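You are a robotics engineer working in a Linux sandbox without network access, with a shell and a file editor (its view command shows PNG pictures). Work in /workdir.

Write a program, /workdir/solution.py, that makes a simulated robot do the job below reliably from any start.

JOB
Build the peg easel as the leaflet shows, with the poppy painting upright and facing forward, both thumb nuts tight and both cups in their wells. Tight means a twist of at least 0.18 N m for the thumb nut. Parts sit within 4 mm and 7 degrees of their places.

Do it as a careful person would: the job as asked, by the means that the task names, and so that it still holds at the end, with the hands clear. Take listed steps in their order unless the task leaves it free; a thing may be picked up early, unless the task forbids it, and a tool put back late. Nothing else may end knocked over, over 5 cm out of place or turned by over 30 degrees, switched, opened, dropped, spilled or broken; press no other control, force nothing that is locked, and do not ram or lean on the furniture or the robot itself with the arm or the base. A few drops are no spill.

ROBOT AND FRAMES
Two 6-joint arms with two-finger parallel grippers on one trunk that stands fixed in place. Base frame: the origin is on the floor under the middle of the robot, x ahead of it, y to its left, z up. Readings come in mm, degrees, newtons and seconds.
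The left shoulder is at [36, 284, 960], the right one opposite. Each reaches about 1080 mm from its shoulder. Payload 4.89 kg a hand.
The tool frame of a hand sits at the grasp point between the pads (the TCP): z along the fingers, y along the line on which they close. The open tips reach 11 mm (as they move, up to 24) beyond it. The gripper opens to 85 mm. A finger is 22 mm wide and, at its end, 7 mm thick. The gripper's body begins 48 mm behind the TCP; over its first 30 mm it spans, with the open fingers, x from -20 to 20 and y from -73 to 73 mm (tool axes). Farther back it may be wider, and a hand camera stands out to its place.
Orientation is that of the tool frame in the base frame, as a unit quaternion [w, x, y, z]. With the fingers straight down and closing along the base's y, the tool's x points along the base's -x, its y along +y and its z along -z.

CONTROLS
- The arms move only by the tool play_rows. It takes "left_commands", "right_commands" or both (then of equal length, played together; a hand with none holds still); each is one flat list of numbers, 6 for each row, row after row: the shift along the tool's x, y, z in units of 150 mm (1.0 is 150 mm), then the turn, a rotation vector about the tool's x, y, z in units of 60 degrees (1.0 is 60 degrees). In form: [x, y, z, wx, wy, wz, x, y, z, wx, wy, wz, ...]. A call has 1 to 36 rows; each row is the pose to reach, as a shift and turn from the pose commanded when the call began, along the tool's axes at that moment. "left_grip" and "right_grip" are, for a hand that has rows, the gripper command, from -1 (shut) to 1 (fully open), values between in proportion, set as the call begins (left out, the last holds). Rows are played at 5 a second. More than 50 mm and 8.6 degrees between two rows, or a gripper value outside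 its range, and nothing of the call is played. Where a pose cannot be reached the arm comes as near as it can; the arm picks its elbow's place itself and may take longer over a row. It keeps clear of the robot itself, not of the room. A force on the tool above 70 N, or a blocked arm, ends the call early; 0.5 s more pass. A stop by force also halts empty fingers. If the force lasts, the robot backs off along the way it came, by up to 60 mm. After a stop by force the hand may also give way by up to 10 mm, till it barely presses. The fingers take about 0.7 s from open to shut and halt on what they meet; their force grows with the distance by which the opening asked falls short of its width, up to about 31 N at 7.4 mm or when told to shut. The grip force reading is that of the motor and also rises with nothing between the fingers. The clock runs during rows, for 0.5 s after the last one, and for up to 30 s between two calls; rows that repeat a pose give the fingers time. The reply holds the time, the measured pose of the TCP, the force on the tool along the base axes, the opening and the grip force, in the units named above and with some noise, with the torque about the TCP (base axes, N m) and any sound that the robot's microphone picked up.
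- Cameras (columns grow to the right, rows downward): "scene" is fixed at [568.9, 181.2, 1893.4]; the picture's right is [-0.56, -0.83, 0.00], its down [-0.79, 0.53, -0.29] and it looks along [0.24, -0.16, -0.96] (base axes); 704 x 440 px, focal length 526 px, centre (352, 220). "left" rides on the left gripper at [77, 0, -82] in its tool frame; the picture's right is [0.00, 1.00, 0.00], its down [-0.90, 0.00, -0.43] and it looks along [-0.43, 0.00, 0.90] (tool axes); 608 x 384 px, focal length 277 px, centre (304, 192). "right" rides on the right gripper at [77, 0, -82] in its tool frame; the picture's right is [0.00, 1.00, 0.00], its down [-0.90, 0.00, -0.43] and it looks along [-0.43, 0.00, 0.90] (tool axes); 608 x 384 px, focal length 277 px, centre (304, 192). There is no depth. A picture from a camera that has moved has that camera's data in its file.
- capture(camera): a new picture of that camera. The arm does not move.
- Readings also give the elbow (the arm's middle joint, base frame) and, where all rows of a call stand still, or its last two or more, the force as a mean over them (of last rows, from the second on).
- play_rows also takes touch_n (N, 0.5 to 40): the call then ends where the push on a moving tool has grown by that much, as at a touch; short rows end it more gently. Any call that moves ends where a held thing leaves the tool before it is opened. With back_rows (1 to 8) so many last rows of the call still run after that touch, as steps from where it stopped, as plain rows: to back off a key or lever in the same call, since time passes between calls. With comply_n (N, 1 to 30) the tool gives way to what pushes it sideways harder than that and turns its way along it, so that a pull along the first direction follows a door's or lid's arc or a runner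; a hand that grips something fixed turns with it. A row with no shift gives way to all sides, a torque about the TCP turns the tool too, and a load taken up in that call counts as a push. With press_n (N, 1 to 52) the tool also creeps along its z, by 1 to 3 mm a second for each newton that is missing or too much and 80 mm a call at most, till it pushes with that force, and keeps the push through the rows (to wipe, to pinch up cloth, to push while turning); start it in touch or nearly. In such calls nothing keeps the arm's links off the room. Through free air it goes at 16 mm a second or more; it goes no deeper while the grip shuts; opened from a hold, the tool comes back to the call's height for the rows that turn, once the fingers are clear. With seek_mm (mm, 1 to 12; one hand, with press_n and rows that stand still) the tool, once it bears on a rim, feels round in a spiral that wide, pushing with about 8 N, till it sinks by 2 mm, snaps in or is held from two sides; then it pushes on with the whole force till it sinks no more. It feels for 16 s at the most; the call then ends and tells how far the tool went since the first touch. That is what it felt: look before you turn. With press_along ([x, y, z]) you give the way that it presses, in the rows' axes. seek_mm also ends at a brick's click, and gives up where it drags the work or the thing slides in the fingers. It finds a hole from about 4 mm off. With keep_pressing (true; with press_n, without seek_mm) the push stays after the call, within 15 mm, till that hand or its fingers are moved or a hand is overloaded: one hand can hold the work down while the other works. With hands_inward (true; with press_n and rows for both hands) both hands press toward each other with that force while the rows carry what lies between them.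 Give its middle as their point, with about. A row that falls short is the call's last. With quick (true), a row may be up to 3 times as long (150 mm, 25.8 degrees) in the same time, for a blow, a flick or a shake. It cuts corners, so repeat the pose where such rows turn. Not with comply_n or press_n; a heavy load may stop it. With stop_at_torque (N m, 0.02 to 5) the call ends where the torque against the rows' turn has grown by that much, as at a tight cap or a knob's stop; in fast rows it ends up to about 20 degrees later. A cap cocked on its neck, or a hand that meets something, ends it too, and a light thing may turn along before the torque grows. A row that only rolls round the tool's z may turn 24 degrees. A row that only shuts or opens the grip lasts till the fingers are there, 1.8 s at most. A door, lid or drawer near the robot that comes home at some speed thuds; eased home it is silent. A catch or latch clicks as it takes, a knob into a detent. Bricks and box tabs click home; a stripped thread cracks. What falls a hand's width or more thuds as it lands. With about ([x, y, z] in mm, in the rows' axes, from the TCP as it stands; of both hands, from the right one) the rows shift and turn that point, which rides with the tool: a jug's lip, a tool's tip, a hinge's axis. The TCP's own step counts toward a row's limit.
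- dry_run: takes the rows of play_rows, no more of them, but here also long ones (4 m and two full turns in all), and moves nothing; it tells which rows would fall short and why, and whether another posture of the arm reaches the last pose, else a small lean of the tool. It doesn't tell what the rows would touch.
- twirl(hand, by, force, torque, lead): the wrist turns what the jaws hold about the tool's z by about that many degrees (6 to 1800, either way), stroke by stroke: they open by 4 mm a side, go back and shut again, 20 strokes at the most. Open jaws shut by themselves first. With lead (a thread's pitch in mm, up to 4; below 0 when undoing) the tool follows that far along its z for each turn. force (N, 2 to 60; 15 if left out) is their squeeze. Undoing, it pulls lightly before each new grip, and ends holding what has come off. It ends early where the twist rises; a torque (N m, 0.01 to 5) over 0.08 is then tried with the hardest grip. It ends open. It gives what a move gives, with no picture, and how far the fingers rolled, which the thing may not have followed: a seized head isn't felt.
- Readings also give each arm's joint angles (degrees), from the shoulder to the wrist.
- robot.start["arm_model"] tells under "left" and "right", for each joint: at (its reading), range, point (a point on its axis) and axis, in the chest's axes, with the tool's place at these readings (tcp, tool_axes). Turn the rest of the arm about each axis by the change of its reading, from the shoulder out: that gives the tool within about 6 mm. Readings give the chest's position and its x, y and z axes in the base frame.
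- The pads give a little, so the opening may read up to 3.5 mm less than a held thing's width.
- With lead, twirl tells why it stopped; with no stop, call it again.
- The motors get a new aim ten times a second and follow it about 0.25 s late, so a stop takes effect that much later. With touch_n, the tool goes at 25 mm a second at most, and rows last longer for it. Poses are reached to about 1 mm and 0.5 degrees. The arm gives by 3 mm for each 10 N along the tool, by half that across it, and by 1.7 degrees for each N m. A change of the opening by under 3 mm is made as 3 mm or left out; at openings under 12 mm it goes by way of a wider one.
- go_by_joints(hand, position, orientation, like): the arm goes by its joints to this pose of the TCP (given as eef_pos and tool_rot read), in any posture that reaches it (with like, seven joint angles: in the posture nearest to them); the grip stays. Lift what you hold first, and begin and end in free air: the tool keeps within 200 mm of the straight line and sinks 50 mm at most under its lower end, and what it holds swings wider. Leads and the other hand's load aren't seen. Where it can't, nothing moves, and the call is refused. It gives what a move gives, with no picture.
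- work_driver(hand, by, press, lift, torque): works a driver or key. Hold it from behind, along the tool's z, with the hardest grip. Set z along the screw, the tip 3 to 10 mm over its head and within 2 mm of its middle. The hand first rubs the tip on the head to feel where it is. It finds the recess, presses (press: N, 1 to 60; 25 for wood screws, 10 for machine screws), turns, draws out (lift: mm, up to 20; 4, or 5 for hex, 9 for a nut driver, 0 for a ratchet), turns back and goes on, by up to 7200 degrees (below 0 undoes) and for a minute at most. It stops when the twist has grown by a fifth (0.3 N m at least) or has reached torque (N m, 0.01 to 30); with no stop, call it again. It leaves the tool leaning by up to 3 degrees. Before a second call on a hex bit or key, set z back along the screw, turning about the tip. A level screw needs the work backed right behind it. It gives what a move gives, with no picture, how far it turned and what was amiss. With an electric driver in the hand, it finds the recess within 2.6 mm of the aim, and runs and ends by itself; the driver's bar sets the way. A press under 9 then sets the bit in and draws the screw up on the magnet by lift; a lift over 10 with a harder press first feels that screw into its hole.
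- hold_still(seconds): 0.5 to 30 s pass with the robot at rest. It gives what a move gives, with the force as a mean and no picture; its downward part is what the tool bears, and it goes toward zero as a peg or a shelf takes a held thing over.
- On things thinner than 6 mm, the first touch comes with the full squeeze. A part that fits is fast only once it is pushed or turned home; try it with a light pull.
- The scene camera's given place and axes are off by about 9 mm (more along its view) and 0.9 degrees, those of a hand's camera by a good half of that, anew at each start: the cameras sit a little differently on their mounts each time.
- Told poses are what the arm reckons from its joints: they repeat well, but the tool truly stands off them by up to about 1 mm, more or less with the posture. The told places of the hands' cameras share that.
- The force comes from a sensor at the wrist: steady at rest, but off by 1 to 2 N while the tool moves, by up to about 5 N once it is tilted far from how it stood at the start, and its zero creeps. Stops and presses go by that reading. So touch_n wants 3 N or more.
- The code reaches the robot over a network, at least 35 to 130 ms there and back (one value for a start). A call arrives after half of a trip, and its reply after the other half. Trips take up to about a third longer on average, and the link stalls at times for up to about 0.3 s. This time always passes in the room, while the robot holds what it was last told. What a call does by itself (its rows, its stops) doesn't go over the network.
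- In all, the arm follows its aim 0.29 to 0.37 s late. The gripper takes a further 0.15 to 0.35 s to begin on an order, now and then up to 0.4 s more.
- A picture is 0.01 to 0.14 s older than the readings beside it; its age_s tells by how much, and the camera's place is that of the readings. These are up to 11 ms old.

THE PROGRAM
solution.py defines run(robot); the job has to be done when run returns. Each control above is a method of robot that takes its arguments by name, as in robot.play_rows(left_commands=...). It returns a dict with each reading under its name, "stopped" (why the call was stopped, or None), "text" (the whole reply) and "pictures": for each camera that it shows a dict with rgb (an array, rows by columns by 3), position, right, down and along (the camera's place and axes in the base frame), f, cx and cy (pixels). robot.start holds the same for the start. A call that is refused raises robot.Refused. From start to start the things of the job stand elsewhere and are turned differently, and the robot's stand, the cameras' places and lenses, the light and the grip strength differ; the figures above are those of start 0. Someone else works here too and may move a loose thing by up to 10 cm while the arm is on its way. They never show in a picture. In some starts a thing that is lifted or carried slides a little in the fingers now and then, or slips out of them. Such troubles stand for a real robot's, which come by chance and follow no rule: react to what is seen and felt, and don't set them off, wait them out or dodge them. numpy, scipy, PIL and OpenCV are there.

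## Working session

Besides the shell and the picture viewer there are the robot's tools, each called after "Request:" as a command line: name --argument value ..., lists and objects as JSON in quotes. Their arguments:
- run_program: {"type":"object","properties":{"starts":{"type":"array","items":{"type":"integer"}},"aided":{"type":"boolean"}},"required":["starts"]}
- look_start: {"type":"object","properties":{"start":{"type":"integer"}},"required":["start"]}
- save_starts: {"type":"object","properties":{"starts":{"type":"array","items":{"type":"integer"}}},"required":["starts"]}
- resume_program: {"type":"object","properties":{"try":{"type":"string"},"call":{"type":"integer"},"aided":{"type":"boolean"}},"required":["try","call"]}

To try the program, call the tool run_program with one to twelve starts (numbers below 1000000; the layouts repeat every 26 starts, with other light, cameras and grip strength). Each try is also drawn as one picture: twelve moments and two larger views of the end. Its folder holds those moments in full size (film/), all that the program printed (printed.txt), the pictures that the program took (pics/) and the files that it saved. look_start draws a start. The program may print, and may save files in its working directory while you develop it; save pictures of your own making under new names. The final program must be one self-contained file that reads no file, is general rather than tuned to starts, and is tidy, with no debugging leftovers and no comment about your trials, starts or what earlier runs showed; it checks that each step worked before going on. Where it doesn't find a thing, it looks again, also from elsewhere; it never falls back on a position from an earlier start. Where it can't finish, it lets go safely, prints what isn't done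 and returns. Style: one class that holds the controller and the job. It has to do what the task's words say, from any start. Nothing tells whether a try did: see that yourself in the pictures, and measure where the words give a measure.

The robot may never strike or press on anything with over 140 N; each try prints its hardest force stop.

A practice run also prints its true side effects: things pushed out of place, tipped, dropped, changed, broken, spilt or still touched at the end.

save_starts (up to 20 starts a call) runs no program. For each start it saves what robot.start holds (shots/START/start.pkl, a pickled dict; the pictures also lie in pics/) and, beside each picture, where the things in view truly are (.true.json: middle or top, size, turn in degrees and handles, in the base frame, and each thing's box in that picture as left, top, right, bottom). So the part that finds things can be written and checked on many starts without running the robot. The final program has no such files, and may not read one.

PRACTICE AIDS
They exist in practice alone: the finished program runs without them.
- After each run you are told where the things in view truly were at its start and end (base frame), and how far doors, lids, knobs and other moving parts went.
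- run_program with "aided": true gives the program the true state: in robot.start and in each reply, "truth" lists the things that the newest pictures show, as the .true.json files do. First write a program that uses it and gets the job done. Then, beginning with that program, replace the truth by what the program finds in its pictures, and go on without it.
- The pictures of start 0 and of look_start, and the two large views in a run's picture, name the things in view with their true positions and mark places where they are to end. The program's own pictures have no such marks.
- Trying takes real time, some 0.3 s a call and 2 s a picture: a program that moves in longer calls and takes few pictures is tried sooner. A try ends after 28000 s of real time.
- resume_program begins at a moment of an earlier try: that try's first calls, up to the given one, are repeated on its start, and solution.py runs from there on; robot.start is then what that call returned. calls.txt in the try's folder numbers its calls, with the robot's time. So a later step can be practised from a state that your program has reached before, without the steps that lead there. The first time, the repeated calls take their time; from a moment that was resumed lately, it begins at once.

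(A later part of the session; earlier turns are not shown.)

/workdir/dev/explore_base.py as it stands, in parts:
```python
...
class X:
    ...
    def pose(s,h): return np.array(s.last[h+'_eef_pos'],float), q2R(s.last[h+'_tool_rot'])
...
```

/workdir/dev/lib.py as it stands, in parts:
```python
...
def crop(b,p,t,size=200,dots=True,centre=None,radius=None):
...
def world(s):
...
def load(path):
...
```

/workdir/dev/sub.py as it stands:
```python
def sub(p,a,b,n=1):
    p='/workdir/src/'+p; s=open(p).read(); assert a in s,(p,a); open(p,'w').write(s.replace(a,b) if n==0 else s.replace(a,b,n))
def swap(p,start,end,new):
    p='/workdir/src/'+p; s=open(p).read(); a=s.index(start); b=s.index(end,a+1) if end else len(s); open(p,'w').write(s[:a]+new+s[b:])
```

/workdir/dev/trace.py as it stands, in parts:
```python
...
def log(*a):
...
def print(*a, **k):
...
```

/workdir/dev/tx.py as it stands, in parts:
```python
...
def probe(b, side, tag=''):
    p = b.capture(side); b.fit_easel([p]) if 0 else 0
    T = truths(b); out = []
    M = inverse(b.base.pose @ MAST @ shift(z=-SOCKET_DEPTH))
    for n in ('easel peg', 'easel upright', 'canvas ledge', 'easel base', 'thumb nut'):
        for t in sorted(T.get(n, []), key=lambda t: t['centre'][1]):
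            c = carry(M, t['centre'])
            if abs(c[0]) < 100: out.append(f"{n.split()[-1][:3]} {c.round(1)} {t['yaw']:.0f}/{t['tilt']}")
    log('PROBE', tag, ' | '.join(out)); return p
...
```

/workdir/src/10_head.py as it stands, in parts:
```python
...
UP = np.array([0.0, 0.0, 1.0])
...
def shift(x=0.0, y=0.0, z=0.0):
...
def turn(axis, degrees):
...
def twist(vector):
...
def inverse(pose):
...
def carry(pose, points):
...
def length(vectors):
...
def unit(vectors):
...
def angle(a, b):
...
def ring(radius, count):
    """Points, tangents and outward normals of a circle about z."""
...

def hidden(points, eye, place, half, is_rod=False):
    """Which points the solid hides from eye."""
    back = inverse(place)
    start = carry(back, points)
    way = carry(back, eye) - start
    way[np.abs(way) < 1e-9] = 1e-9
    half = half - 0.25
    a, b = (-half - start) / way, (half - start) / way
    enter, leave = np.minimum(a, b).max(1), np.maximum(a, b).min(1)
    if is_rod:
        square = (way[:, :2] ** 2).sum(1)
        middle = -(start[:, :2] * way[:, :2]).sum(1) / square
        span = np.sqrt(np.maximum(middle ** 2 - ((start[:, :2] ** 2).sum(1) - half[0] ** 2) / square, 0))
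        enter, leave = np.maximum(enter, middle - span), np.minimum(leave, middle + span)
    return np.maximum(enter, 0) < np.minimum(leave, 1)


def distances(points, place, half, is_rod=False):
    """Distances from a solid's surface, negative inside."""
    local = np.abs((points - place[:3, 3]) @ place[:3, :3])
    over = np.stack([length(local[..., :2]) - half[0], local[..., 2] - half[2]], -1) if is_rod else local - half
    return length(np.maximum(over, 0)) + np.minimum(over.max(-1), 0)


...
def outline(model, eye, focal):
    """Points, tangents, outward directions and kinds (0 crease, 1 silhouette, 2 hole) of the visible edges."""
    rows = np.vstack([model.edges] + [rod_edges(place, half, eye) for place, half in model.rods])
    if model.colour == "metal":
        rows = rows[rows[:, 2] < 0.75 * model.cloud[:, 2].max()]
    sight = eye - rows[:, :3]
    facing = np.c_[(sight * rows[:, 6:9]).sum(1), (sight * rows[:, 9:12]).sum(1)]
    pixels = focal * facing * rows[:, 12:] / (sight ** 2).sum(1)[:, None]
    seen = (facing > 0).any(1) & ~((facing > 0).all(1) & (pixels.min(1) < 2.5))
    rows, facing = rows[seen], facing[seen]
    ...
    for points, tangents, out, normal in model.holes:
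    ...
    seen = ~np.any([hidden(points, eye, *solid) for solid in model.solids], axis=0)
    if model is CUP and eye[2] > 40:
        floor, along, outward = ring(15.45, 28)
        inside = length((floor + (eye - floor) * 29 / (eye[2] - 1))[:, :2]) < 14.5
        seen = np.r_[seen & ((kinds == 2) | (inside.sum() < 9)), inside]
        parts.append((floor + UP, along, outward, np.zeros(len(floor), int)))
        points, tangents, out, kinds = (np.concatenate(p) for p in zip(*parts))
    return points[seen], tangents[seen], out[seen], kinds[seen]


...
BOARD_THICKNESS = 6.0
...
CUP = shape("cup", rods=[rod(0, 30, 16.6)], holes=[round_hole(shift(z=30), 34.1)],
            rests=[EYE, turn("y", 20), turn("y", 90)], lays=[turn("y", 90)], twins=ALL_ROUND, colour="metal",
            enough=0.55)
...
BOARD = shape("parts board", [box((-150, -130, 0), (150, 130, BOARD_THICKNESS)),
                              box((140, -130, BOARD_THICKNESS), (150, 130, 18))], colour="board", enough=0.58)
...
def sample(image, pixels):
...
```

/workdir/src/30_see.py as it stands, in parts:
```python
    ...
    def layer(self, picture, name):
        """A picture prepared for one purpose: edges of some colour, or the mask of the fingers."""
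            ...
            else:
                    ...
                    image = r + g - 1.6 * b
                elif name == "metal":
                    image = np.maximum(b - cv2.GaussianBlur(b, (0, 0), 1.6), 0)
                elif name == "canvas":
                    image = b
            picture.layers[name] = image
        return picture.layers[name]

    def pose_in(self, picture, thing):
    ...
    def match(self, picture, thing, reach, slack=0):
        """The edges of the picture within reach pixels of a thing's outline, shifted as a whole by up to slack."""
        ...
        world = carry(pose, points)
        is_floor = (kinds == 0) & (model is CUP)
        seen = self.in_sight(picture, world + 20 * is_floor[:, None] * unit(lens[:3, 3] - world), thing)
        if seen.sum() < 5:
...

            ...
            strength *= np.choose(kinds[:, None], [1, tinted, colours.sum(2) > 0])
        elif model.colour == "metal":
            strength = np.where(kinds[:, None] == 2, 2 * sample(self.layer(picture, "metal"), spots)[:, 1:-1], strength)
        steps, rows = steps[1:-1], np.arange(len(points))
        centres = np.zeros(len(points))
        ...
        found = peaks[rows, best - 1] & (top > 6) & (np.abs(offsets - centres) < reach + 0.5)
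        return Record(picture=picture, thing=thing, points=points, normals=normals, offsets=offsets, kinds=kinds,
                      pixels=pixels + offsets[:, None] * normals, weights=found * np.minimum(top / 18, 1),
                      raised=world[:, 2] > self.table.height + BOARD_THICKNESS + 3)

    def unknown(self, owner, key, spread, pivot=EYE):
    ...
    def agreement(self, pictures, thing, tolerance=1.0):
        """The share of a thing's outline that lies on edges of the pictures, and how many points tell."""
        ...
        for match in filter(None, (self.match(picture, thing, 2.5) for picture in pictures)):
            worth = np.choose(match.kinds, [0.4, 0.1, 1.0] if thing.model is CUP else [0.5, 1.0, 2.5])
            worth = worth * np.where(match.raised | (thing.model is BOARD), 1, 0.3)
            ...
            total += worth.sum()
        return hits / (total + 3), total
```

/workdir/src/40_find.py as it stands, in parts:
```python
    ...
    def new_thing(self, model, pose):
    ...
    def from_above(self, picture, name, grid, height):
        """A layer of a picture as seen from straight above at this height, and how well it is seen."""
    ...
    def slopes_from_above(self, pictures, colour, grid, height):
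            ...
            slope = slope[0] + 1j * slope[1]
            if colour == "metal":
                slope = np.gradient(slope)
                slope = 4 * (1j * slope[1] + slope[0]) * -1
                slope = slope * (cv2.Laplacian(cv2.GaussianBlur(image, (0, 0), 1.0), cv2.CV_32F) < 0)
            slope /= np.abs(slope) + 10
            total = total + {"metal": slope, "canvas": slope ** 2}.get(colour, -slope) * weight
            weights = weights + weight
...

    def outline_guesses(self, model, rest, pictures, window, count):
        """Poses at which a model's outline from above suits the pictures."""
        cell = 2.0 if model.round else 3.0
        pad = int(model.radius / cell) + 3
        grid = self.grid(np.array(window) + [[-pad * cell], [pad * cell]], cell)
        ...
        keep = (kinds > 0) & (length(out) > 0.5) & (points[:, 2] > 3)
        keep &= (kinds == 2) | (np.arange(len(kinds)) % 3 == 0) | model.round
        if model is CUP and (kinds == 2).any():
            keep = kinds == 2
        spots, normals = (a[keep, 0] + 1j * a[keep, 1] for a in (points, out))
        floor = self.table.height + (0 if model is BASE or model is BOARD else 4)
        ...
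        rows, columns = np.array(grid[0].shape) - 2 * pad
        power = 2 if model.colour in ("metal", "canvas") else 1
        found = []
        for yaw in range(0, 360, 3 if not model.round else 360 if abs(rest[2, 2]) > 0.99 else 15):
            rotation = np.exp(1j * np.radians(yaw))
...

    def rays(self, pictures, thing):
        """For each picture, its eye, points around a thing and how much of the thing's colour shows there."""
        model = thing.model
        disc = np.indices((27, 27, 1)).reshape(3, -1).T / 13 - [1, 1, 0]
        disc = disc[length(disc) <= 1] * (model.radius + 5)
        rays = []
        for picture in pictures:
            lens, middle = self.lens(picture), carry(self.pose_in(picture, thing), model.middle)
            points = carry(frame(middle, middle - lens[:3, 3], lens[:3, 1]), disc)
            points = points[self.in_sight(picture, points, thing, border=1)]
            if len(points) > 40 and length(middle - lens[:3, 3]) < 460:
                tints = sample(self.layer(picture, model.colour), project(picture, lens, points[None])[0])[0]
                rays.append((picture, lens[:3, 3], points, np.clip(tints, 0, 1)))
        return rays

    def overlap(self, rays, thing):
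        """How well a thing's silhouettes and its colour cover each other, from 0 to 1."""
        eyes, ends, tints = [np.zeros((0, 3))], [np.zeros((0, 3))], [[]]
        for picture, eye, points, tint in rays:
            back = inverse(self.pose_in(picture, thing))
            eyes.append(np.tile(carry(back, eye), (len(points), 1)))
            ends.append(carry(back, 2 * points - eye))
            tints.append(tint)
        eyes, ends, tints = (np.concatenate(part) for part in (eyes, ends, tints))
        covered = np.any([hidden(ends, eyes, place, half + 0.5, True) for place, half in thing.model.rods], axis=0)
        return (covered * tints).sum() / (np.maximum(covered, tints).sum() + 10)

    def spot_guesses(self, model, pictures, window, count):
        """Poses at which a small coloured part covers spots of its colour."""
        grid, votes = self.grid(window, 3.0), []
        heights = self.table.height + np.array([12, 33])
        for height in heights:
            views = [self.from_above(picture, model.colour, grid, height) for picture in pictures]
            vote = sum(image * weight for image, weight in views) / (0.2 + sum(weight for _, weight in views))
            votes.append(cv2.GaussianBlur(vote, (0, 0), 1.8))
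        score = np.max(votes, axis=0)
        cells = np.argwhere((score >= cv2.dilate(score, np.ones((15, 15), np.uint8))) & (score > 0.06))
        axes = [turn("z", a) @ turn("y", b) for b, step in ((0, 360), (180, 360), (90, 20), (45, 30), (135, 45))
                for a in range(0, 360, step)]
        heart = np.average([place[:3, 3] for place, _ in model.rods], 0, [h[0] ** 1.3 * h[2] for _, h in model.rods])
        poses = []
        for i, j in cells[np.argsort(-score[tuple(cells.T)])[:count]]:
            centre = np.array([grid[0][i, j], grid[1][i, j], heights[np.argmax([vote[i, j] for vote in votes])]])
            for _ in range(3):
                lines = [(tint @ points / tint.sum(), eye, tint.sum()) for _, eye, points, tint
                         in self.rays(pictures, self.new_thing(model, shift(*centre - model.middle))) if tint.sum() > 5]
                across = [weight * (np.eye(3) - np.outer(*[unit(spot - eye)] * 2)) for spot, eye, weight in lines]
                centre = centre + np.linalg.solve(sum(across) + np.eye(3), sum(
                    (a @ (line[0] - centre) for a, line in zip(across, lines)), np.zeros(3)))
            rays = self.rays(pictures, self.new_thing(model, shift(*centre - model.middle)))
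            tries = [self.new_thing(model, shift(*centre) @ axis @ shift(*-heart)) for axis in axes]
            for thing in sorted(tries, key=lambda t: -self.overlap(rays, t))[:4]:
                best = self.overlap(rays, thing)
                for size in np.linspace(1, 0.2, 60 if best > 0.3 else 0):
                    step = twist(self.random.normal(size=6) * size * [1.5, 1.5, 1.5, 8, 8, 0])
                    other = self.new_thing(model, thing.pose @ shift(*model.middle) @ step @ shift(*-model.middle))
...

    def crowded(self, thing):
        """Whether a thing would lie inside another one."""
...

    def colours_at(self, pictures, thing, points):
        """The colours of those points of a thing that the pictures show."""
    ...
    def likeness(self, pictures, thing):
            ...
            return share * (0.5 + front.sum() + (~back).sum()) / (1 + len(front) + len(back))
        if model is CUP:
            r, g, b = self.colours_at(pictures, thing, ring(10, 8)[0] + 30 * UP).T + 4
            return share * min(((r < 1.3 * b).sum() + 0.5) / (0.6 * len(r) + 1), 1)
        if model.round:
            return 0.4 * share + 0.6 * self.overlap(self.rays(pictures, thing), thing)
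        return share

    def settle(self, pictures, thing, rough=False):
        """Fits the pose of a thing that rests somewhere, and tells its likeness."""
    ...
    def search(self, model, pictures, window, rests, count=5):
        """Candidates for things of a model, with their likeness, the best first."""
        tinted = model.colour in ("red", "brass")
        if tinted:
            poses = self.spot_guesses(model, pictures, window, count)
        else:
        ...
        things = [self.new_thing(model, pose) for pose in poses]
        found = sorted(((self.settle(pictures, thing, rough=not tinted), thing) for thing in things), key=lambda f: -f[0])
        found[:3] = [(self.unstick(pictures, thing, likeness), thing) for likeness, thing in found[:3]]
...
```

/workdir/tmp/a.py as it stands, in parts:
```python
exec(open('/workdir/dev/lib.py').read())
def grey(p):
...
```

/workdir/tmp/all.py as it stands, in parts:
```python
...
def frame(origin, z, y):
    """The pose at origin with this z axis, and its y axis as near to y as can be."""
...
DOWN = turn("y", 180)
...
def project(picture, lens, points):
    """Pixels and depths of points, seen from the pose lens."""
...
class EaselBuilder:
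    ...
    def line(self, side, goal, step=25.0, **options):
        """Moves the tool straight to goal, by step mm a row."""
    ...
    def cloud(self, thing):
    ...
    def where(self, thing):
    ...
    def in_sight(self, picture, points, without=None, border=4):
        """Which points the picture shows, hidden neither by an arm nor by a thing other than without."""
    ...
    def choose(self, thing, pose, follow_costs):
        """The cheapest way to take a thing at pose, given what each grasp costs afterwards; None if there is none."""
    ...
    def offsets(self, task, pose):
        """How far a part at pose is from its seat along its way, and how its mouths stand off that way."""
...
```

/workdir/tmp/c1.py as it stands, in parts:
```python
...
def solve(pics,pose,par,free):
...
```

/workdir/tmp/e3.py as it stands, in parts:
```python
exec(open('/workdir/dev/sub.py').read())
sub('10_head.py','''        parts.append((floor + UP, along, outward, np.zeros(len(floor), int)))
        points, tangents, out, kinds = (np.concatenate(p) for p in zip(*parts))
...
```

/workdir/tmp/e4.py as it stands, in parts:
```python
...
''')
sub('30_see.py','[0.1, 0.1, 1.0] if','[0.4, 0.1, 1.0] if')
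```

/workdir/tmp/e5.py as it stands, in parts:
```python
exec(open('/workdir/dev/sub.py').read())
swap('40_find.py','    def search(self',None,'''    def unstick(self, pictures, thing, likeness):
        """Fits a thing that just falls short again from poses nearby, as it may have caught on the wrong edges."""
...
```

View /workdir/tmp/v.png

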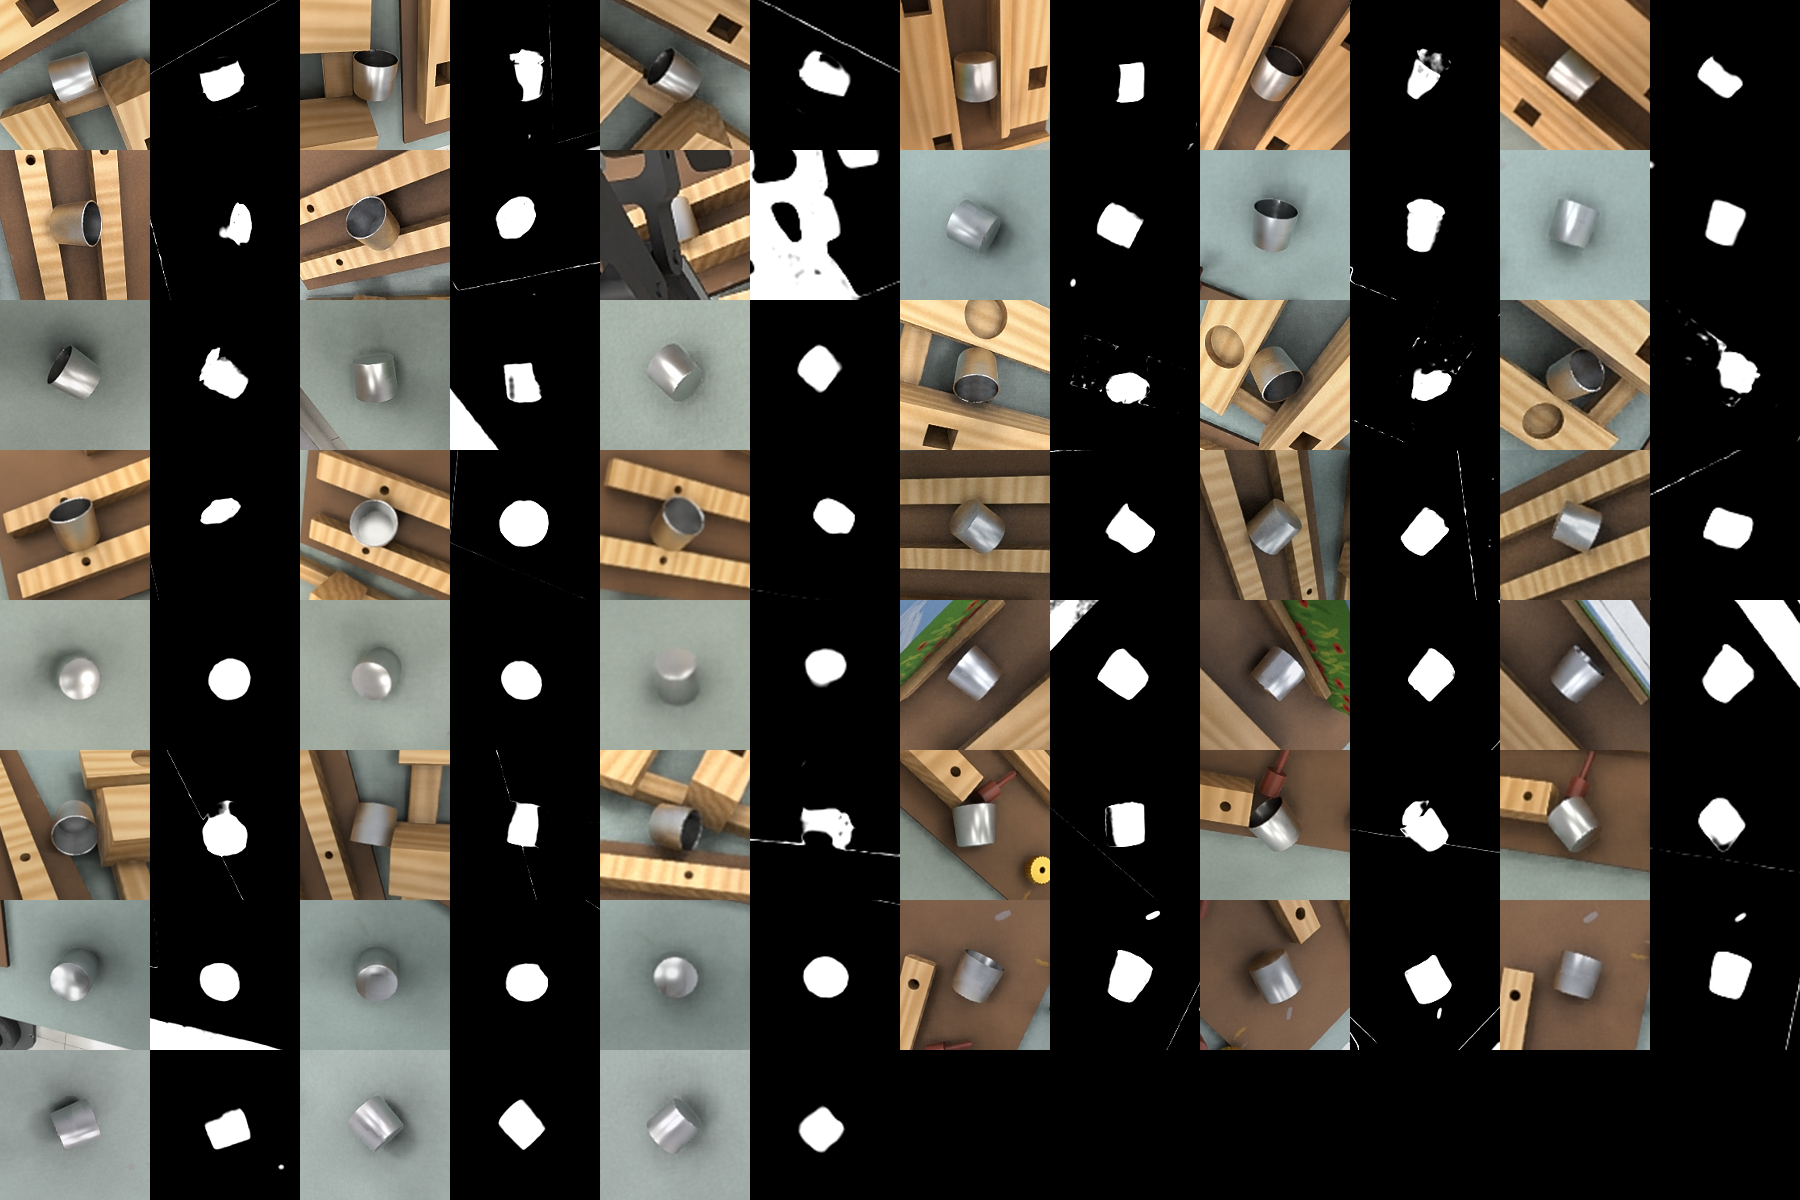

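```bash
cd /workdir; cat dev/t_survey.py; cat dev/truth.py; ls runs | tr '\n' ' '; ls tmp/*.pkl | head -5
```

```text
def run(robot):
    import pickle
    b=EaselBuilder(robot); pics=[]
    for side,s in SIDES.items():
        b.park('left' if side=='right' else 'right')
        for (x,y),d,yaw,pitch in VIEWS:
            T=b.view_pose([x,y*s,750],d,yaw*s,pitch); b.travel(side,T); b.play(side,[T]); p=b.capture(side); p.aim=T; pics.append(p)
    pickle.dump(pics,open('survey.pkl','wb'))
VIEWS=[((800,440),330,-10,8),((840,280),300,-80,5),((830,40),320,-70,-12),((810,60),320,0,0),((820,90),290,100,8),((800,300),320,70,12)]
import json,pickle
def truth(s):
    out=[]
    for c in ['scene','left','right']:
        for t in json.load(open(f'/workdir/shots/{s}/pics/000_{c}.true.json'))['things']:
            if not any(o['name']==t['name'] and o['centre']==t['centre'] for o in out): out.append(t)
    return out
002_start1 004_start0 005_start0 006_start0 007_start1 007_start12 007_start4 007_start6 007_start7 007_start9 008_start0 009_start0 010_start0 011_start0 012_start0 013_start0 014_start0 015_start0 016_start0 017_start0 017_start3 018_start0 019_start0 020_start0 021_start0 022_start0 023_start0 024_start0 025_start0 026_start0 027_start1 027_start2 027_start3 027_start4 027_start5 027_start6 027_start7 027_start8 028_start10 028_start11 028_start12 028_start13 028_start14 028_start15 028_start16 028_start17 028_start18 028_start19 028_start20 028_start9 029_start15 030_start13 031_start13 032_start17 tmp/cams.pkl
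tmp/f0_0.pkl
tmp/f0_1.pkl
tmp/f0_10.pkl
tmp/f0_11.pkl
```

```bash
cd /workdir; cp -r src tmp/src_bak1; cat > tmp/e.py <<'E'
exec(open('/workdir/dev/sub.py').read())
swap('10_head.py','def hidden(','def distances(','''def crossing(points, eye, place, half, is_rod=False):
    """At which shares of their way to eye the points enter a solid and leave it."""
    back = inverse(place)
    start = carry(back, points)
    way = carry(back, eye) - start
    way[np.abs(way) < 1e-9] = 1e-9
    a, b = (-half - start) / way, (half - start) / way
    enter, leave = np.minimum(a, b).max(1), np.maximum(a, b).min(1)
    if is_rod:
        square = (way[:, :2] ** 2).sum(1)
        middle = -(start[:, :2] * way[:, :2]).sum(1) / square
        chord = np.sqrt(np.maximum(middle ** 2 - ((start[:, :2] ** 2).sum(1) - half[0] ** 2) / square, 0))
        enter, leave = np.maximum(enter, middle - chord), np.minimum(leave, middle + chord)
    return np.maximum(enter, 0), np.minimum(leave, 1)


def hidden(points, eye, place, half, is_rod=False):
    """Which points the solid hides from eye."""
    return np.less(*crossing(points, eye, place, half - 0.25, is_rod))


def gleaming(points, eye, up):
    """Which points are hidden by a cup where it looks grey: in its mouth and where it mirrors what is above."""
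    enter, leave = crossing(points, eye, *CUP.solids[0])
    surface, sight = points + leave[:, None] * (eye - points), unit(points - eye)
    normals = np.where(np.abs(surface[:, 2:] - 15) > 14.9, UP, unit(surface * [1, 1, 0]))
    mirrored = sight - 2 * (sight * normals).sum(1)[:, None] * normals
    return (enter < leave) & ((surface[:, 2] > 29.9) | ((mirrored * up).sum(1) > 0))


''')
sub('10_head.py','''    if model.colour == "metal":
        rows = rows[rows[:, 2] < 0.75 * model.cloud[:, 2].max()]
''','''    is_open = model is CUP and unit(eye - 30 * UP)[2] > 0.3
    rows = rows[rows[:, 2] < 23] if is_open else rows
''')
sub('10_head.py','''    if model is CUP and eye[2] > 40:
''','''    if model is CUP:
        points[kinds < 2, :2] *= 0.962 + 0.0028 * points[kinds < 2, 2:]
    if is_open:
''')
sub('10_head.py','''        parts.append((floor + UP, along, outward, np.zeros(len(floor), int)))
        points, tangents, out, kinds = (np.concatenate(p) for p in zip(*parts))
''','''        parts = (points, tangents, out, kinds), (floor + UP, along, outward, np.zeros(len(floor), int))
        points, tangents, out, kinds = (np.concatenate(p) for p in zip(*parts))
''')
sub('30_see.py','''                elif name == "metal":
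                    image =''','''                elif name == "metal":
                    r, g, b = cv2.split(np.log(cv2.GaussianBlur(image, (0, 0), 1.0) + 8))
                    pink, warm = (r + b) / 2 - g, r - b
                    table = min(np.percentile(np.r_[0, pink[(warm < 0.15) & (g > 4.6)]], 25), -0.04)
                    image = np.float32(np.clip(60 * (pink - table - 0.022), 0, 1) * np.clip(12 * (0.24 - warm), 0, 1))
                elif name == "rim":
                    image =''')
sub('30_see.py','''        is_floor = (kinds == 0) & (model is CUP)
''','''        is_floor = (kinds == 0) & (model is CUP and 2 in kinds)
''')
sub('30_see.py','''        elif model.colour == "metal":
            strength = np.where(kinds[:, None] == 2, 2 * sample(self.layer(picture, "metal"), spots)[:, 1:-1], strength)
''','''        shiny = model is CUP and pose[2, 2] > 0.6 and 2 in kinds
        if shiny:
            strength = np.where(kinds[:, None] == 2, 2 * sample(self.layer(picture, "rim"), spots)[:, 1:-1], strength)
''')
sub('30_see.py','''        return Record(picture=picture, thing=thing, points=points, normals=normals, offsets=offsets, kinds=kinds,
                      pixels=pixels + offsets[:, None] * normals, weights=found * np.minimum(top / 18, 1),
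                      raised=world[:, 2] > self.table.height + BOARD_THICKNESS + 3)
''','''        worth = np.choose(kinds, [0.4, 0.1, 1.0] if shiny else [0.4, 0.5, 0.7] if model is CUP else [0.5, 1.0, 2.5])
        raised = (world[:, 2] > self.table.height + BOARD_THICKNESS + 3) | (model is BOARD)
        return Record(picture=picture, thing=thing, points=points, normals=normals, offsets=offsets,
                      pixels=pixels + offsets[:, None] * normals, weights=found * np.minimum(top / 18, 1),
                      worth=worth * np.where(raised, 1, 0.3))
''')
swap('30_see.py','            worth = np.choose(match.kinds','        return hits /','''            hits += (match.worth * match.weights * np.exp(-(match.offsets / (1.3 * tolerance)) ** 4)).sum()
            total += match.worth.sum()
''')
sub('40_find.py','''            if colour == "metal":
                slope = np.gradient(slope)
                slope = 4 * (1j * slope[1] + slope[0]) * -1
                slope = slope * (cv2.Laplacian(cv2.GaussianBlur(image, (0, 0), 1.0), cv2.CV_32F) < 0)
''','')
sub('40_find.py','''{"metal": slope, "canvas": slope ** 2}.get(colour, -slope) * weight''','''(slope ** 2 if colour == "canvas" else -slope) * weight''')
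sub('40_find.py','''        cell = 2.0 if model.round else 3.0
''','''        cell = 3.0
''')
sub('40_find.py',''' == 0) | model.round
        if model is CUP and (kinds == 2).any():
            keep = kinds == 2
''',''' == 0)
''')
sub('40_find.py','''2 if model.colour in ("metal", "canvas") else 1''','''2 if model.colour == "canvas" else 1''')
sub('40_find.py','''range(0, 360, 3 if not model.round else 360 if abs(rest[2, 2]) > 0.99 else 15)''','''range(0, 360, 3)''')
swap('40_find.py','    def overlap(','    def crowded(','''    def overlap(self, rays, thing):
        """How well a thing's silhouettes and its colour cover each other, from 0 to 1."""
        rows = [np.zeros((0, 10))]
        for picture, eye, points, tint in rays:
            back = inverse(self.pose_in(picture, thing))
            rows.append(np.c_[carry(back, 2 * points - eye), np.tile(np.r_[carry(back, eye), back[:3, 2]], (len(tint), 1)), tint])
        ends, eyes, ups, tints = np.hsplit(np.vstack(rows), [3, 6, 9])
        if thing.model is CUP:
            covered = gleaming(ends, eyes, ups)
        else:
            covered = np.any([hidden(ends, eyes, place, half + 0.5, True) for place, half in thing.model.rods], axis=0)
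        return (covered @ tints[:, 0]) / (np.maximum(covered, tints[:, 0]).sum() + 10)

    def spots(self, colour, pictures, window, count):
        """Points at which the pictures agree on a patch of a colour; on the easel they may lie at any height."""
        grid = self.grid(window, 3.0)
        on_easel = length(np.dstack(grid) - self.base.pose[:2, 3]) < 140
        tallest = self.cloud(self.base)[:, 2].max() + 20 if on_easel.any() else 0
        heights, votes = np.arange(self.table.height + 12, max(tallest, self.table.height + 60), 21), []
        for level, height in enumerate(heights):
            views = [self.from_above(picture, colour, grid, height) for picture in pictures]
            vote = sum(image * weight for image, weight in views) / (0.2 + sum(weight for _, weight in views))
            votes.append((cv2.GaussianBlur(vote, (0, 0), 1.8) - cv2.GaussianBlur(vote, (0, 0), 9)) * (on_easel | (level < 3)))
        score = np.max(votes, axis=0)
        cells = np.argwhere((score >= cv2.dilate(score, np.ones((15, 15), np.uint8))) & (score > 0.05))
        return [np.array([grid[0][i, j], grid[1][i, j], heights[np.argmax([vote[i, j] for vote in votes])]])
                for i, j in cells[np.argsort(-score[tuple(cells.T)])[:count]]]

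    def spot_guesses(self, model, pictures, window, count):
        """Poses at which a small coloured part covers spots of its colour."""
        axes = [turn("z", a) @ turn("y", b) for b, step in ((0, 360), (180, 360), (90, 20), (45, 30), (135, 45))
                for a in range(0, 360, step)]
        heart = np.average([place[:3, 3] for place, _ in model.rods], 0, [h[0] ** 1.3 * h[2] for _, h in model.rods])
        poses = []
        for centre in self.spots(model.colour, pictures, window, count):
            for _ in range(3):
                lines = [(tint @ points / tint.sum(), eye, tint.sum()) for _, eye, points, tint
                         in self.rays(pictures, self.new_thing(model, shift(*centre - model.middle))) if tint.sum() > 5]
                across = [weight * (np.eye(3) - np.outer(*[unit(spot - eye)] * 2)) for spot, eye, weight in lines]
                centre = centre + np.linalg.solve(sum(across) + np.eye(3), sum(
                    (a @ (line[0] - centre) for a, line in zip(across, lines)), np.zeros(3)))
            centre[2] -= 13 * (model is CUP)
            rays = self.rays(pictures, self.new_thing(model, shift(*centre - model.middle)))
            tries = [self.new_thing(model, shift(*centre) @ axis @ shift(*-heart)) for axis in axes]
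            for thing in sorted(tries, key=lambda t: -self.overlap(rays, t))[:4]:
                best = self.overlap(rays, thing)
                for size in np.linspace(1, 0.2, 60 if best > 0.3 else 0):
                    step = twist(self.random.normal(size=6) * size * [1.5, 1.5, 1.5, 8, 8, 0])
                    other = self.new_thing(model, thing.pose @ shift(*model.middle) @ step @ shift(*-model.middle))
                    share = self.overlap(rays, other)
                    if share > best:
                        best, thing = share, other
                if best > 0.3:
                    poses.append(thing.pose)
        return poses

''')
sub('40_find.py','''        tinted = model.colour in ("red", "brass")
        if tinted:
''','''        if model.round:
''')
sub('40_find.py','rough=not tinted','rough=not model.round')
sub('40_find.py','''        if model is CUP:
            r, g, b = self.colours_at(pictures, thing, ring(10, 8)[0] + 30 * UP).T + 4
            return share * min(((r < 1.3 * b).sum() + 0.5) / (0.6 * len(r) + 1), 1)
''','')
E
python3 tmp/e.py; cat > tmp/cups.py <<'E'
exec(open('/workdir/dev/lib.py').read())
which=sys.argv[1]; rows=[]
for f in sorted(glob.glob('runs/028_start*/c*_drop.pkl'),key=lambda f:(int(f.split('start')[1].split('/')[0]),f)):
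    b,(thing,wide,close,t,k)=load(f)
    if thing.model.name not in which.split(','): continue
    b.things=[q for q in b.things if q is not thing]; c=np.array(t['centre'],float); out=f"{f[14:24]:11s}{thing.model.name} tilt {t['tilt']:3d}"; r=[]
    for pics,half in ((wide,150),(close,30)):
        t0=time.time(); b.random=np.random.default_rng(0)
        mid=b.middle(thing)[:2] if half>100 and np.abs(b.middle(thing)[:2]-c[:2]).max()<140 else c[:2]
        F=[x for x in b.search(thing.model,pics,np.array([mid-half,mid+half]),thing.model.rests,5 if half>100 else 2) if not b.crowded(x[1])]
        if not F: out+=' | none'+' '*50; r+=[None]*3; continue
        l,q=F[0]; wrong=[x[0] for x in F if length(b.middle(x[1])-c)>20]; flip=[x[0] for x in F if length(b.middle(x[1])-c)<20 and angle(x[1].pose[:3,2],q.pose[:3,2])>35]
        out+=f" | {l:.2f} (e {b.agreement(pics,q)[0]:.2f}) err {length(b.middle(q)-c):5.1f} tilt {angle(q.pose[:3,2],UP):3.0f} flip {max(flip+[0]):.2f} wrong {max(wrong+[0]):.2f} {time.time()-t0:.0f}s"
        r+=[crop(b,p,q,150,True,c,q.model.radius*1.6) for p in pics]
    print(out,flush=True)
    o=np.hstack([x if x is not None else np.zeros((150,150,3),np.uint8) for x in (r+[None]*6)[:6]]); cv2.putText(o,f[14:24]+f" {t['tilt']}",(2,12),0,.45,(255,0,255)); rows.append(o)
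n=(len(rows)+1)//2
rows+= [rows[0]*0]*(2*n-len(rows))
cv2.imwrite('tmp/v.png',np.hstack([np.vstack(rows[:n]),np.vstack(rows[n:])])[...,::-1])
E
export OMP_NUM_THREADS=1 OPENBLAS_NUM_THREADS=1; python3 tmp/cups.py cup
```

```text
9/c0094_dr cup tilt  87 | 0.78 (e 0.79) err   0.4 tilt  87 flip 0.62 wrong 0.43 2s | 0.76 (e 0.78) err   1.0 tilt  87 flip 0.00 wrong 0.00 1s
9/c0135_dr cup tilt  50 | 0.75 (e 0.80) err   0.9 tilt  54 flip 0.59 wrong 0.33 1s | 0.56 (e 0.43) err  12.3 tilt 167 flip 0.54 wrong 0.00 1s
10/c0093_d cup tilt  87 | 0.81 (e 0.76) err   1.4 tilt  87 flip 0.67 wrong 0.53 1s | 0.74 (e 0.64) err   1.1 tilt  88 flip 0.00 wrong 0.00 1s
10/c0129_d cup tilt  35 | 0.75 (e 0.81) err   0.3 tilt  34 flip 0.68 wrong 0.00 2s | 0.85 (e 0.86) err   0.6 tilt  34 flip 0.71 wrong 0.00 1s
11/c0088_d cup tilt   0 | 0.84 (e 0.83) err   1.2 tilt   1 flip 0.74 wrong 0.00 1s | 0.84 (e 0.83) err   1.0 tilt   1 flip 0.66 wrong 0.00 1s
11/c0123_d cup tilt 180 | 0.73 (e 0.54) err   2.4 tilt 178 flip 0.00 wrong 0.00 2s | 0.70 (e 0.42) err   1.8 tilt 179 flip 0.53 wrong 0.00 1s
12/c0096_d cup tilt  72 | 0.78 (e 0.76) err   1.4 tilt  72 flip 0.00 wrong 0.39 2s | none                                                  
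12/c0134_d cup tilt 180 | 0.78 (e 0.66) err   0.5 tilt 179 flip 0.59 wrong 0.36 2s | 0.72 (e 0.47) err   1.3 tilt 179 flip 0.57 wrong 0.00 1s
13/c0090_d cup tilt  87 | 0.78 (e 0.69) err   0.9 tilt  84 flip 0.67 wrong 0.00 2s | 0.77 (e 0.66) err   1.3 tilt  87 flip 0.00 wrong 0.00 1s
13/c0136_d cup tilt  87 | 0.75 (e 0.80) err   0.8 tilt  87 flip 0.68 wrong 0.35 1s | 0.69 (e 0.72) err   1.4 tilt  86 flip 0.53 wrong 0.00 1s
14/c0087_d cup tilt  87 | 0.81 (e 0.75) err   2.2 tilt  87 flip 0.67 wrong 0.40 2s | 0.77 (e 0.63) err   1.9 tilt  87 flip 0.00 wrong 0.00 1s
14/c0126_d cup tilt   0 | 0.79 (e 0.77) err   1.1 tilt   5 flip 0.71 wrong 0.00 2s | 0.83 (e 0.81) err   0.8 tilt   0 flip 0.72 wrong 0.00 1s
15/c0091_d cup tilt  49 | 0.60 (e 0.57) err   3.5 tilt 138 flip 0.51 wrong 0.39 2s | 0.48 (e 0.27) err   6.9 tilt 167 flip 0.47 wrong 0.00 1s
15/c0124_d cup tilt   0 | 0.83 (e 0.90) err   0.8 tilt   1 flip 0.69 wrong 0.38 2s | 0.87 (e 0.91) err   0.7 tilt   1 flip 0.71 wrong 0.00 1s
16/c0118_d cup tilt 122 | 0.73 (e 0.85) err   1.1 tilt 120 flip 0.71 wrong 0.52 1s | 0.65 (e 0.44) err   4.0 tilt 103 flip 0.64 wrong 0.00 1s
16/c0156_d cup tilt   0 | 0.80 (e 0.84) err   0.9 tilt   0 flip 0.66 wrong 0.39 2s | 0.86 (e 0.93) err   0.7 tilt   1 flip 0.75 wrong 0.00 1s
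17/c0088_d cup tilt   0 | 0.84 (e 0.91) err   1.1 tilt   0 flip 0.74 wrong 0.35 2s | 0.87 (e 0.94) err   0.6 tilt   0 flip 0.69 wrong 0.00 1s
17/c0127_d cup tilt  87 | 0.72 (e 0.73) err   1.1 tilt  87 flip 0.66 wrong 0.35 1s | 0.78 (e 0.80) err   0.9 tilt  87 flip 0.58 wrong 0.00 1s
18/c0123_d cup tilt  87 | 0.76 (e 0.74) err   0.5 tilt  87 flip 0.69 wrong 0.41 2s | 0.76 (e 0.72) err   0.6 tilt  86 flip 0.58 wrong 0.00 1s
20/c0143_d cup tilt  87 | 0.74 (e 0.69) err   1.5 tilt  87 flip 0.69 wrong 0.43 1s | 0.74 (e 0.65) err   2.3 tilt  88 flip 0.60 wrong 0.00 1s
20/c0181_d cup tilt   0 | 0.81 (e 0.85) err   1.5 tilt   0 flip 0.68 wrong 0.36 2s | 0.74 (e 0.69) err   1.5 tilt   2 flip 0.65 wrong 0.00 1s
```

```bash
cd /workdir; cat > tmp/e.py <<'E'
exec(open('/workdir/dev/sub.py').read())
swap('40_find.py','    def rays(','    def spots(','''    def rays(self, pictures, thing):
        """Sight lines through a thing and its surroundings, with how much of the thing's colour each one shows."""
        model = thing.model
        disc = np.indices((27, 27, 1)).reshape(3, -1).T / 13 - [1, 1, 0]
        disc = disc[length(disc) <= 1] * (model.radius + 5)
        rows = [np.zeros((0, 8))]
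        for view, picture in enumerate(pictures):
            lens, pose = self.lens(picture), self.pose_in(picture, thing)
            middle = carry(pose, model.middle)
            points = carry(frame(middle, middle - lens[:3, 3], lens[:3, 1]), disc)
            points = points[self.in_sight(picture, points, thing, border=1)]
            if len(points) > 40 and length(middle - lens[:3, 3]) < 460:
                tints = sample(self.layer(picture, model.colour), project(picture, lens, points[None])[0])[0]
                since = self.where(thing) @ inverse(pose)
                rows.append(np.c_[carry(since, points), np.tile(np.r_[carry(since, lens[:3, 3]), view], (len(points), 1)),
                                  np.clip(tints, 0, 1)])
        rows = np.vstack(rows)
        return Record(points=rows[:, :3], eyes=rows[:, 3:6], views=rows[:, 6], tints=rows[:, 7])

    def covered(self, rays, model, pose):
        """Which sight lines would show the colour of a model at pose."""
        back = inverse(pose)
        ends, eyes = carry(back, 2 * rays.points - rays.eyes), carry(back, rays.eyes)
        if model is CUP:
            return gleaming(ends, eyes, back[:3, 2])
        return np.any([hidden(ends, eyes, place, half + 0.5, True) for place, half in model.rods], axis=0)

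    def overlap(self, rays, model, pose):
        """How well the silhouettes of a model at pose and its colour cover each other, from 0 to 1."""
        covered = self.covered(rays, model, pose)
        return covered @ rays.tints / (np.maximum(covered, rays.tints).sum() + 10)

    def centred(self, rays, model, pose):
        """The pose shifted so that the model's silhouettes are centred on the patches of its colour."""
        covered, stiffness, pull = self.covered(rays, model, pose), np.eye(3), np.zeros(3)
        for view in np.unique(rays.views):
            seen, meant = rays.tints * (rays.views == view), covered * (rays.views == view)
            if min(seen.sum(), meant.sum()) > 5:
                sight = unit(seen @ (rays.points - rays.eyes))
                across = seen.sum() * (np.eye(3) - np.outer(sight, sight))
                stiffness += across
                pull += across @ ((seen / seen.sum() - meant / meant.sum()) @ rays.points)
        return shift(*np.linalg.solve(stiffness, pull)) @ pose

''')
swap('40_find.py','    def spot_guesses(','    def crowded(','''    def spot_guesses(self, model, pictures, window, count):
        """Poses at which a small coloured part covers spots of its colour."""
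        axes = [turn("z", a) @ turn("y", b) for b, step in ((0, 360), (180, 360), (90, 20), (45, 30), (135, 45))
                for a in range(0, 360, step)]
        into, out, poses = shift(*model.middle), shift(*-model.middle), []
        for spot in self.spots(model.colour, pictures, window, count):
            start = shift(*spot) @ shift(z=-13 * (model is CUP)) @ out
            for _ in range(3):
                rays = self.rays(pictures, self.new_thing(model, start))
                start = self.centred(rays, model, start)
            tries = [self.centred(rays, model, self.centred(rays, model, start @ into @ axis @ out)) for axis in axes]
            for pose in sorted(tries, key=lambda pose: -self.overlap(rays, model, pose))[:4]:
                best = self.overlap(rays, model, pose)
                for size in np.linspace(1, 0.2, 60 if best > 0.3 else 0):
                    other = pose @ into @ twist(self.random.normal(size=6) * size * [1, 1, 1, 8, 8, 0]) @ out
                    share = self.overlap(rays, model, other)
                    if share > best:
                        best, pose = share, other
                if best > 0.3:
                    poses.append(pose)
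        return poses

''')
sub('40_find.py','self.overlap(self.rays(pictures, thing), thing)','self.overlap(self.rays(pictures, thing), model, self.where(thing))')
sub('40_find.py','''        found = sorted(((self.settle(pictures, thing, rough=not model.round), thing) for thing in things), key=lambda f: -f[0])
''','''        found = sorted(((self.settle(pictures, thing, rough=not model.round), thing) for thing in things), key=lambda f: -f[0])
        if model is CUP:
            things = [self.new_thing(CUP, t.pose @ shift(z=30) @ DOWN) for likeness, t in found if likeness > 0.5]
            found = sorted(found + [(self.settle(pictures, thing), thing) for thing in things], key=lambda f: -f[0])
''')
E
python3 tmp/e.py; export OMP_NUM_THREADS=1 OPENBLAS_NUM_THREADS=1; python3 tmp/cups.py cup; cp tmp/v.png tmp/v1.png;  python3 tmp/cups.py nut,peg
```

```text
9/c0094_dr cup tilt  87 | 0.78 (e 0.80) err   0.9 tilt  88 flip 0.72 wrong 0.42 2s | 0.76 (e 0.77) err   1.0 tilt  87 flip 0.63 wrong 0.00 1s
9/c0135_dr cup tilt  50 | 0.76 (e 0.83) err   1.0 tilt  51 flip 0.68 wrong 0.37 2s | 0.53 (e 0.37) err  13.3 tilt  99 flip 0.48 wrong 0.00 1s
10/c0093_d cup tilt  87 | 0.81 (e 0.76) err   1.4 tilt  87 flip 0.69 wrong 0.00 1s | 0.74 (e 0.64) err   1.2 tilt  88 flip 0.56 wrong 0.00 1s
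10/c0129_d cup tilt  35 | 0.74 (e 0.79) err   0.6 tilt  32 flip 0.68 wrong 0.00 2s | 0.84 (e 0.80) err   0.7 tilt  33 flip 0.64 wrong 0.00 1s
11/c0088_d cup tilt   0 | 0.84 (e 0.83) err   1.2 tilt   1 flip 0.77 wrong 0.00 2s | 0.84 (e 0.84) err   1.0 tilt   1 flip 0.73 wrong 0.00 1s
11/c0123_d cup tilt 180 | 0.73 (e 0.52) err   2.4 tilt 179 flip 0.54 wrong 0.00 2s | 0.70 (e 0.43) err   1.9 tilt 179 flip 0.52 wrong 0.00 1s
12/c0096_d cup tilt  72 | 0.78 (e 0.76) err   1.3 tilt  72 flip 0.66 wrong 0.37 2s | 0.80 (e 0.79) err   1.4 tilt  72 flip 0.44 wrong 0.00 1s
12/c0134_d cup tilt 180 | 0.78 (e 0.67) err   1.2 tilt 179 flip 0.59 wrong 0.36 2s | 0.72 (e 0.47) err   1.3 tilt 179 flip 0.57 wrong 0.00 1s
13/c0090_d cup tilt  87 | 0.77 (e 0.67) err   0.4 tilt  88 flip 0.69 wrong 0.00 2s | 0.77 (e 0.65) err   1.3 tilt  88 flip 0.62 wrong 0.00 1s
13/c0136_d cup tilt  87 | 0.75 (e 0.80) err   0.8 tilt  87 flip 0.70 wrong 0.33 1s | 0.67 (e 0.68) err   0.4 tilt  86 flip 0.57 wrong 0.00 1s
14/c0087_d cup tilt  87 | 0.81 (e 0.75) err   2.2 tilt  87 flip 0.67 wrong 0.37 2s | 0.77 (e 0.62) err   1.9 tilt  88 flip 0.58 wrong 0.00 1s
14/c0126_d cup tilt   0 | 0.81 (e 0.81) err   1.1 tilt   0 flip 0.71 wrong 0.00 2s | 0.83 (e 0.79) err   0.8 tilt   0 flip 0.74 wrong 0.00 1s
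15/c0091_d cup tilt  49 | 0.50 (e 0.28) err   8.8 tilt  95 flip 0.47 wrong 0.39 3s | 0.70 (e 0.74) err   1.0 tilt  47 flip 0.51 wrong 0.00 1s
15/c0124_d cup tilt   0 | 0.83 (e 0.91) err   0.9 tilt   1 flip 0.70 wrong 0.00 2s | 0.87 (e 0.91) err   0.7 tilt   0 flip 0.68 wrong 0.00 1s
16/c0118_d cup tilt 122 | 0.73 (e 0.84) err   1.0 tilt 120 flip 0.71 wrong 0.00 1s | 0.66 (e 0.50) err   3.6 tilt  77 flip 0.65 wrong 0.00 1s
16/c0156_d cup tilt   0 | 0.81 (e 0.85) err   1.1 tilt   1 flip 0.69 wrong 0.00 2s | 0.86 (e 0.93) err   0.7 tilt   1 flip 0.74 wrong 0.52 1s
17/c0088_d cup tilt   0 | 0.84 (e 0.91) err   1.1 tilt   0 flip 0.77 wrong 0.39 2s | 0.87 (e 0.94) err   0.5 tilt   0 flip 0.72 wrong 0.00 1s
17/c0127_d cup tilt  87 | 0.67 (e 0.54) err   5.4 tilt 180 flip 0.56 wrong 0.33 1s | 0.77 (e 0.78) err   0.9 tilt  87 flip 0.69 wrong 0.00 1s
18/c0123_d cup tilt  87 | 0.75 (e 0.74) err   0.6 tilt  87 flip 0.70 wrong 0.32 2s | 0.76 (e 0.72) err   0.6 tilt  87 flip 0.64 wrong 0.00 1s
20/c0143_d cup tilt  87 | 0.74 (e 0.70) err   1.5 tilt  87 flip 0.70 wrong 0.45 1s | 0.73 (e 0.63) err   1.9 tilt  88 flip 0.62 wrong 0.00 1s
20/c0181_d cup tilt   0 | 0.81 (e 0.85) err   1.4 tilt   0 flip 0.69 wrong 0.00 2s | 0.74 (e 0.69) err   1.5 tilt   2 flip 0.66 wrong 0.00 1s
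9/c0315_dr nut tilt 152 | none                                                   | none                                                  
9/c0348_dr nut tilt 180 | 0.78 (e 0.79) err   1.7 tilt 175 flip 0.77 wrong 0.00 1s | 0.78 (e 0.63) err   4.1 tilt   5 flip 0.73 wrong 0.00 0s
9/c0381_dr peg tilt  90 | none                                                   | 0.84 (e 0.85) err   1.7 tilt  90 flip 0.00 wrong 0.00 1s
10/c0208_d peg tilt  90 | 0.79 (e 0.78) err   1.9 tilt  94 flip 0.00 wrong 0.00 1s | 0.83 (e 0.80) err   0.1 tilt  91 flip 0.00 wrong 0.00 1s
10/c0274_d nut tilt   0 | 0.89 (e 0.91) err   0.6 tilt   4 flip 0.75 wrong 0.00 1s | 0.95 (e 0.95) err   0.3 tilt   1 flip 0.74 wrong 0.00 0s
10/c0340_d peg tilt  91 | 0.79 (e 0.78) err   0.6 tilt  91 flip 0.34 wrong 0.00 1s | 0.82 (e 0.79) err   0.4 tilt  91 flip 0.43 wrong 0.00 0s
10/c0427_d nut tilt 180 | 0.65 (e 0.70) err   2.9 tilt  18 flip 0.00 wrong 0.00 1s | 0.69 (e 0.46) err   3.1 tilt   9 flip 0.61 wrong 0.00 0s
11/c0385_d nut tilt  90 | 0.74 (e 0.61) err   1.3 tilt  90 flip 0.68 wrong 0.00 1s | 0.78 (e 0.64) err   0.9 tilt  92 flip 0.67 wrong 0.00 0s
11/c0422_d peg tilt  90 | 0.75 (e 0.72) err   1.5 tilt  92 flip 0.00 wrong 0.00 1s | 0.78 (e 0.68) err   1.3 tilt  91 flip 0.00 wrong 0.00 1s
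12/c0204_d nut tilt 180 | 0.83 (e 0.87) err   1.3 tilt   4 flip 0.80 wrong 0.00 1s | 0.76 (e 0.55) err   1.1 tilt 174 flip 0.75 wrong 0.00 0s
12/c0243_d nut tilt  42 | 0.84 (e 0.92) err   1.3 tilt  46 flip 0.64 wrong 0.00 1s | 0.88 (e 0.88) err   0.8 tilt  46 flip 0.68 wrong 0.00 0s
12/c0347_d peg tilt 180 | 0.71 (e 0.73) err   1.1 tilt 178 flip 0.00 wrong 0.63 1s | 0.74 (e 0.70) err   0.4 tilt 179 flip 0.35 wrong 0.00 1s
12/c0447_d peg tilt  90 | 0.75 (e 0.76) err   1.0 tilt  91 flip 0.00 wrong 0.00 1s | 0.76 (e 0.65) err   0.7 tilt  92 flip 0.00 wrong 0.00 1s
13/c0175_d peg tilt  90 | 0.83 (e 0.83) err   1.9 tilt  90 flip 0.00 wrong 0.00 1s | 0.86 (e 0.82) err   1.6 tilt  91 flip 0.00 wrong 0.00 1s
13/c0331_d nut tilt   0 | 0.90 (e 0.94) err   1.4 tilt   5 flip 0.75 wrong 0.00 1s | 0.90 (e 0.92) err   1.0 tilt   1 flip 0.72 wrong 0.00 0s
13/c0365_d nut tilt   0 | 0.81 (e 0.94) err   0.9 tilt   5 flip 0.61 wrong 0.00 1s | 0.60 (e 0.46) err   3.0 tilt  51 flip 0.60 wrong 0.00 1s
14/c0277_d nut tilt   0 | 0.92 (e 0.95) err   2.5 tilt   3 flip 0.78 wrong 0.00 1s | 0.91 (e 0.95) err   1.5 tilt   1 flip 0.71 wrong 0.00 1s
16/c0220_d peg tilt  90 | 0.78 (e 0.82) err   1.4 tilt  88 flip 0.00 wrong 0.00 1s | 0.82 (e 0.80) err   0.9 tilt  90 flip 0.00 wrong 0.00 1s
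16/c0259_d peg tilt  90 | 0.74 (e 0.69) err   0.6 tilt  93 flip 0.00 wrong 0.00 1s | 0.77 (e 0.67) err   0.4 tilt  90 flip 0.00 wrong 0.00 1s
16/c0471_d nut tilt   0 | 0.72 (e 0.52) err 158.3 tilt  41 flip 0.00 wrong 0.72 1s | none                                                  
17/c0174_d nut tilt 114 | 0.72 (e 0.54) err   0.7 tilt 103 flip 0.67 wrong 0.00 1s | 0.73 (e 0.50) err   0.5 tilt 117 flip 0.64 wrong 0.00 1s
17/c0244_d nut tilt   0 | 0.82 (e 0.89) err   1.7 tilt   5 flip 0.66 wrong 0.44 1s | 0.87 (e 0.89) err   0.8 tilt   1 flip 0.68 wrong 0.00 1s
17/c0391_d peg tilt  90 | 0.83 (e 0.85) err   0.9 tilt  91 flip 0.00 wrong 0.00 1s | 0.86 (e 0.80) err   0.7 tilt  90 flip 0.00 wrong 0.00 1s
18/c0191_d peg tilt  90 | 0.79 (e 0.79) err   0.9 tilt  89 flip 0.00 wrong 0.00 1s | 0.86 (e 0.82) err   0.4 tilt  90 flip 0.00 wrong 0.00 1s
18/c0516_d nut tilt  90 | 0.73 (e 0.62) err   1.0 tilt  95 flip 0.66 wrong 0.00 1s | 0.79 (e 0.73) err   0.6 tilt  94 flip 0.60 wrong 0.00 0s
20/c0449_d nut tilt 180 | 0.47 (e 0.43) err  38.0 tilt  99 flip 0.00 wrong 0.47 1s | 0.89 (e 0.86) err  39.8 tilt  51 flip 0.66 wrong 0.89 1s
```

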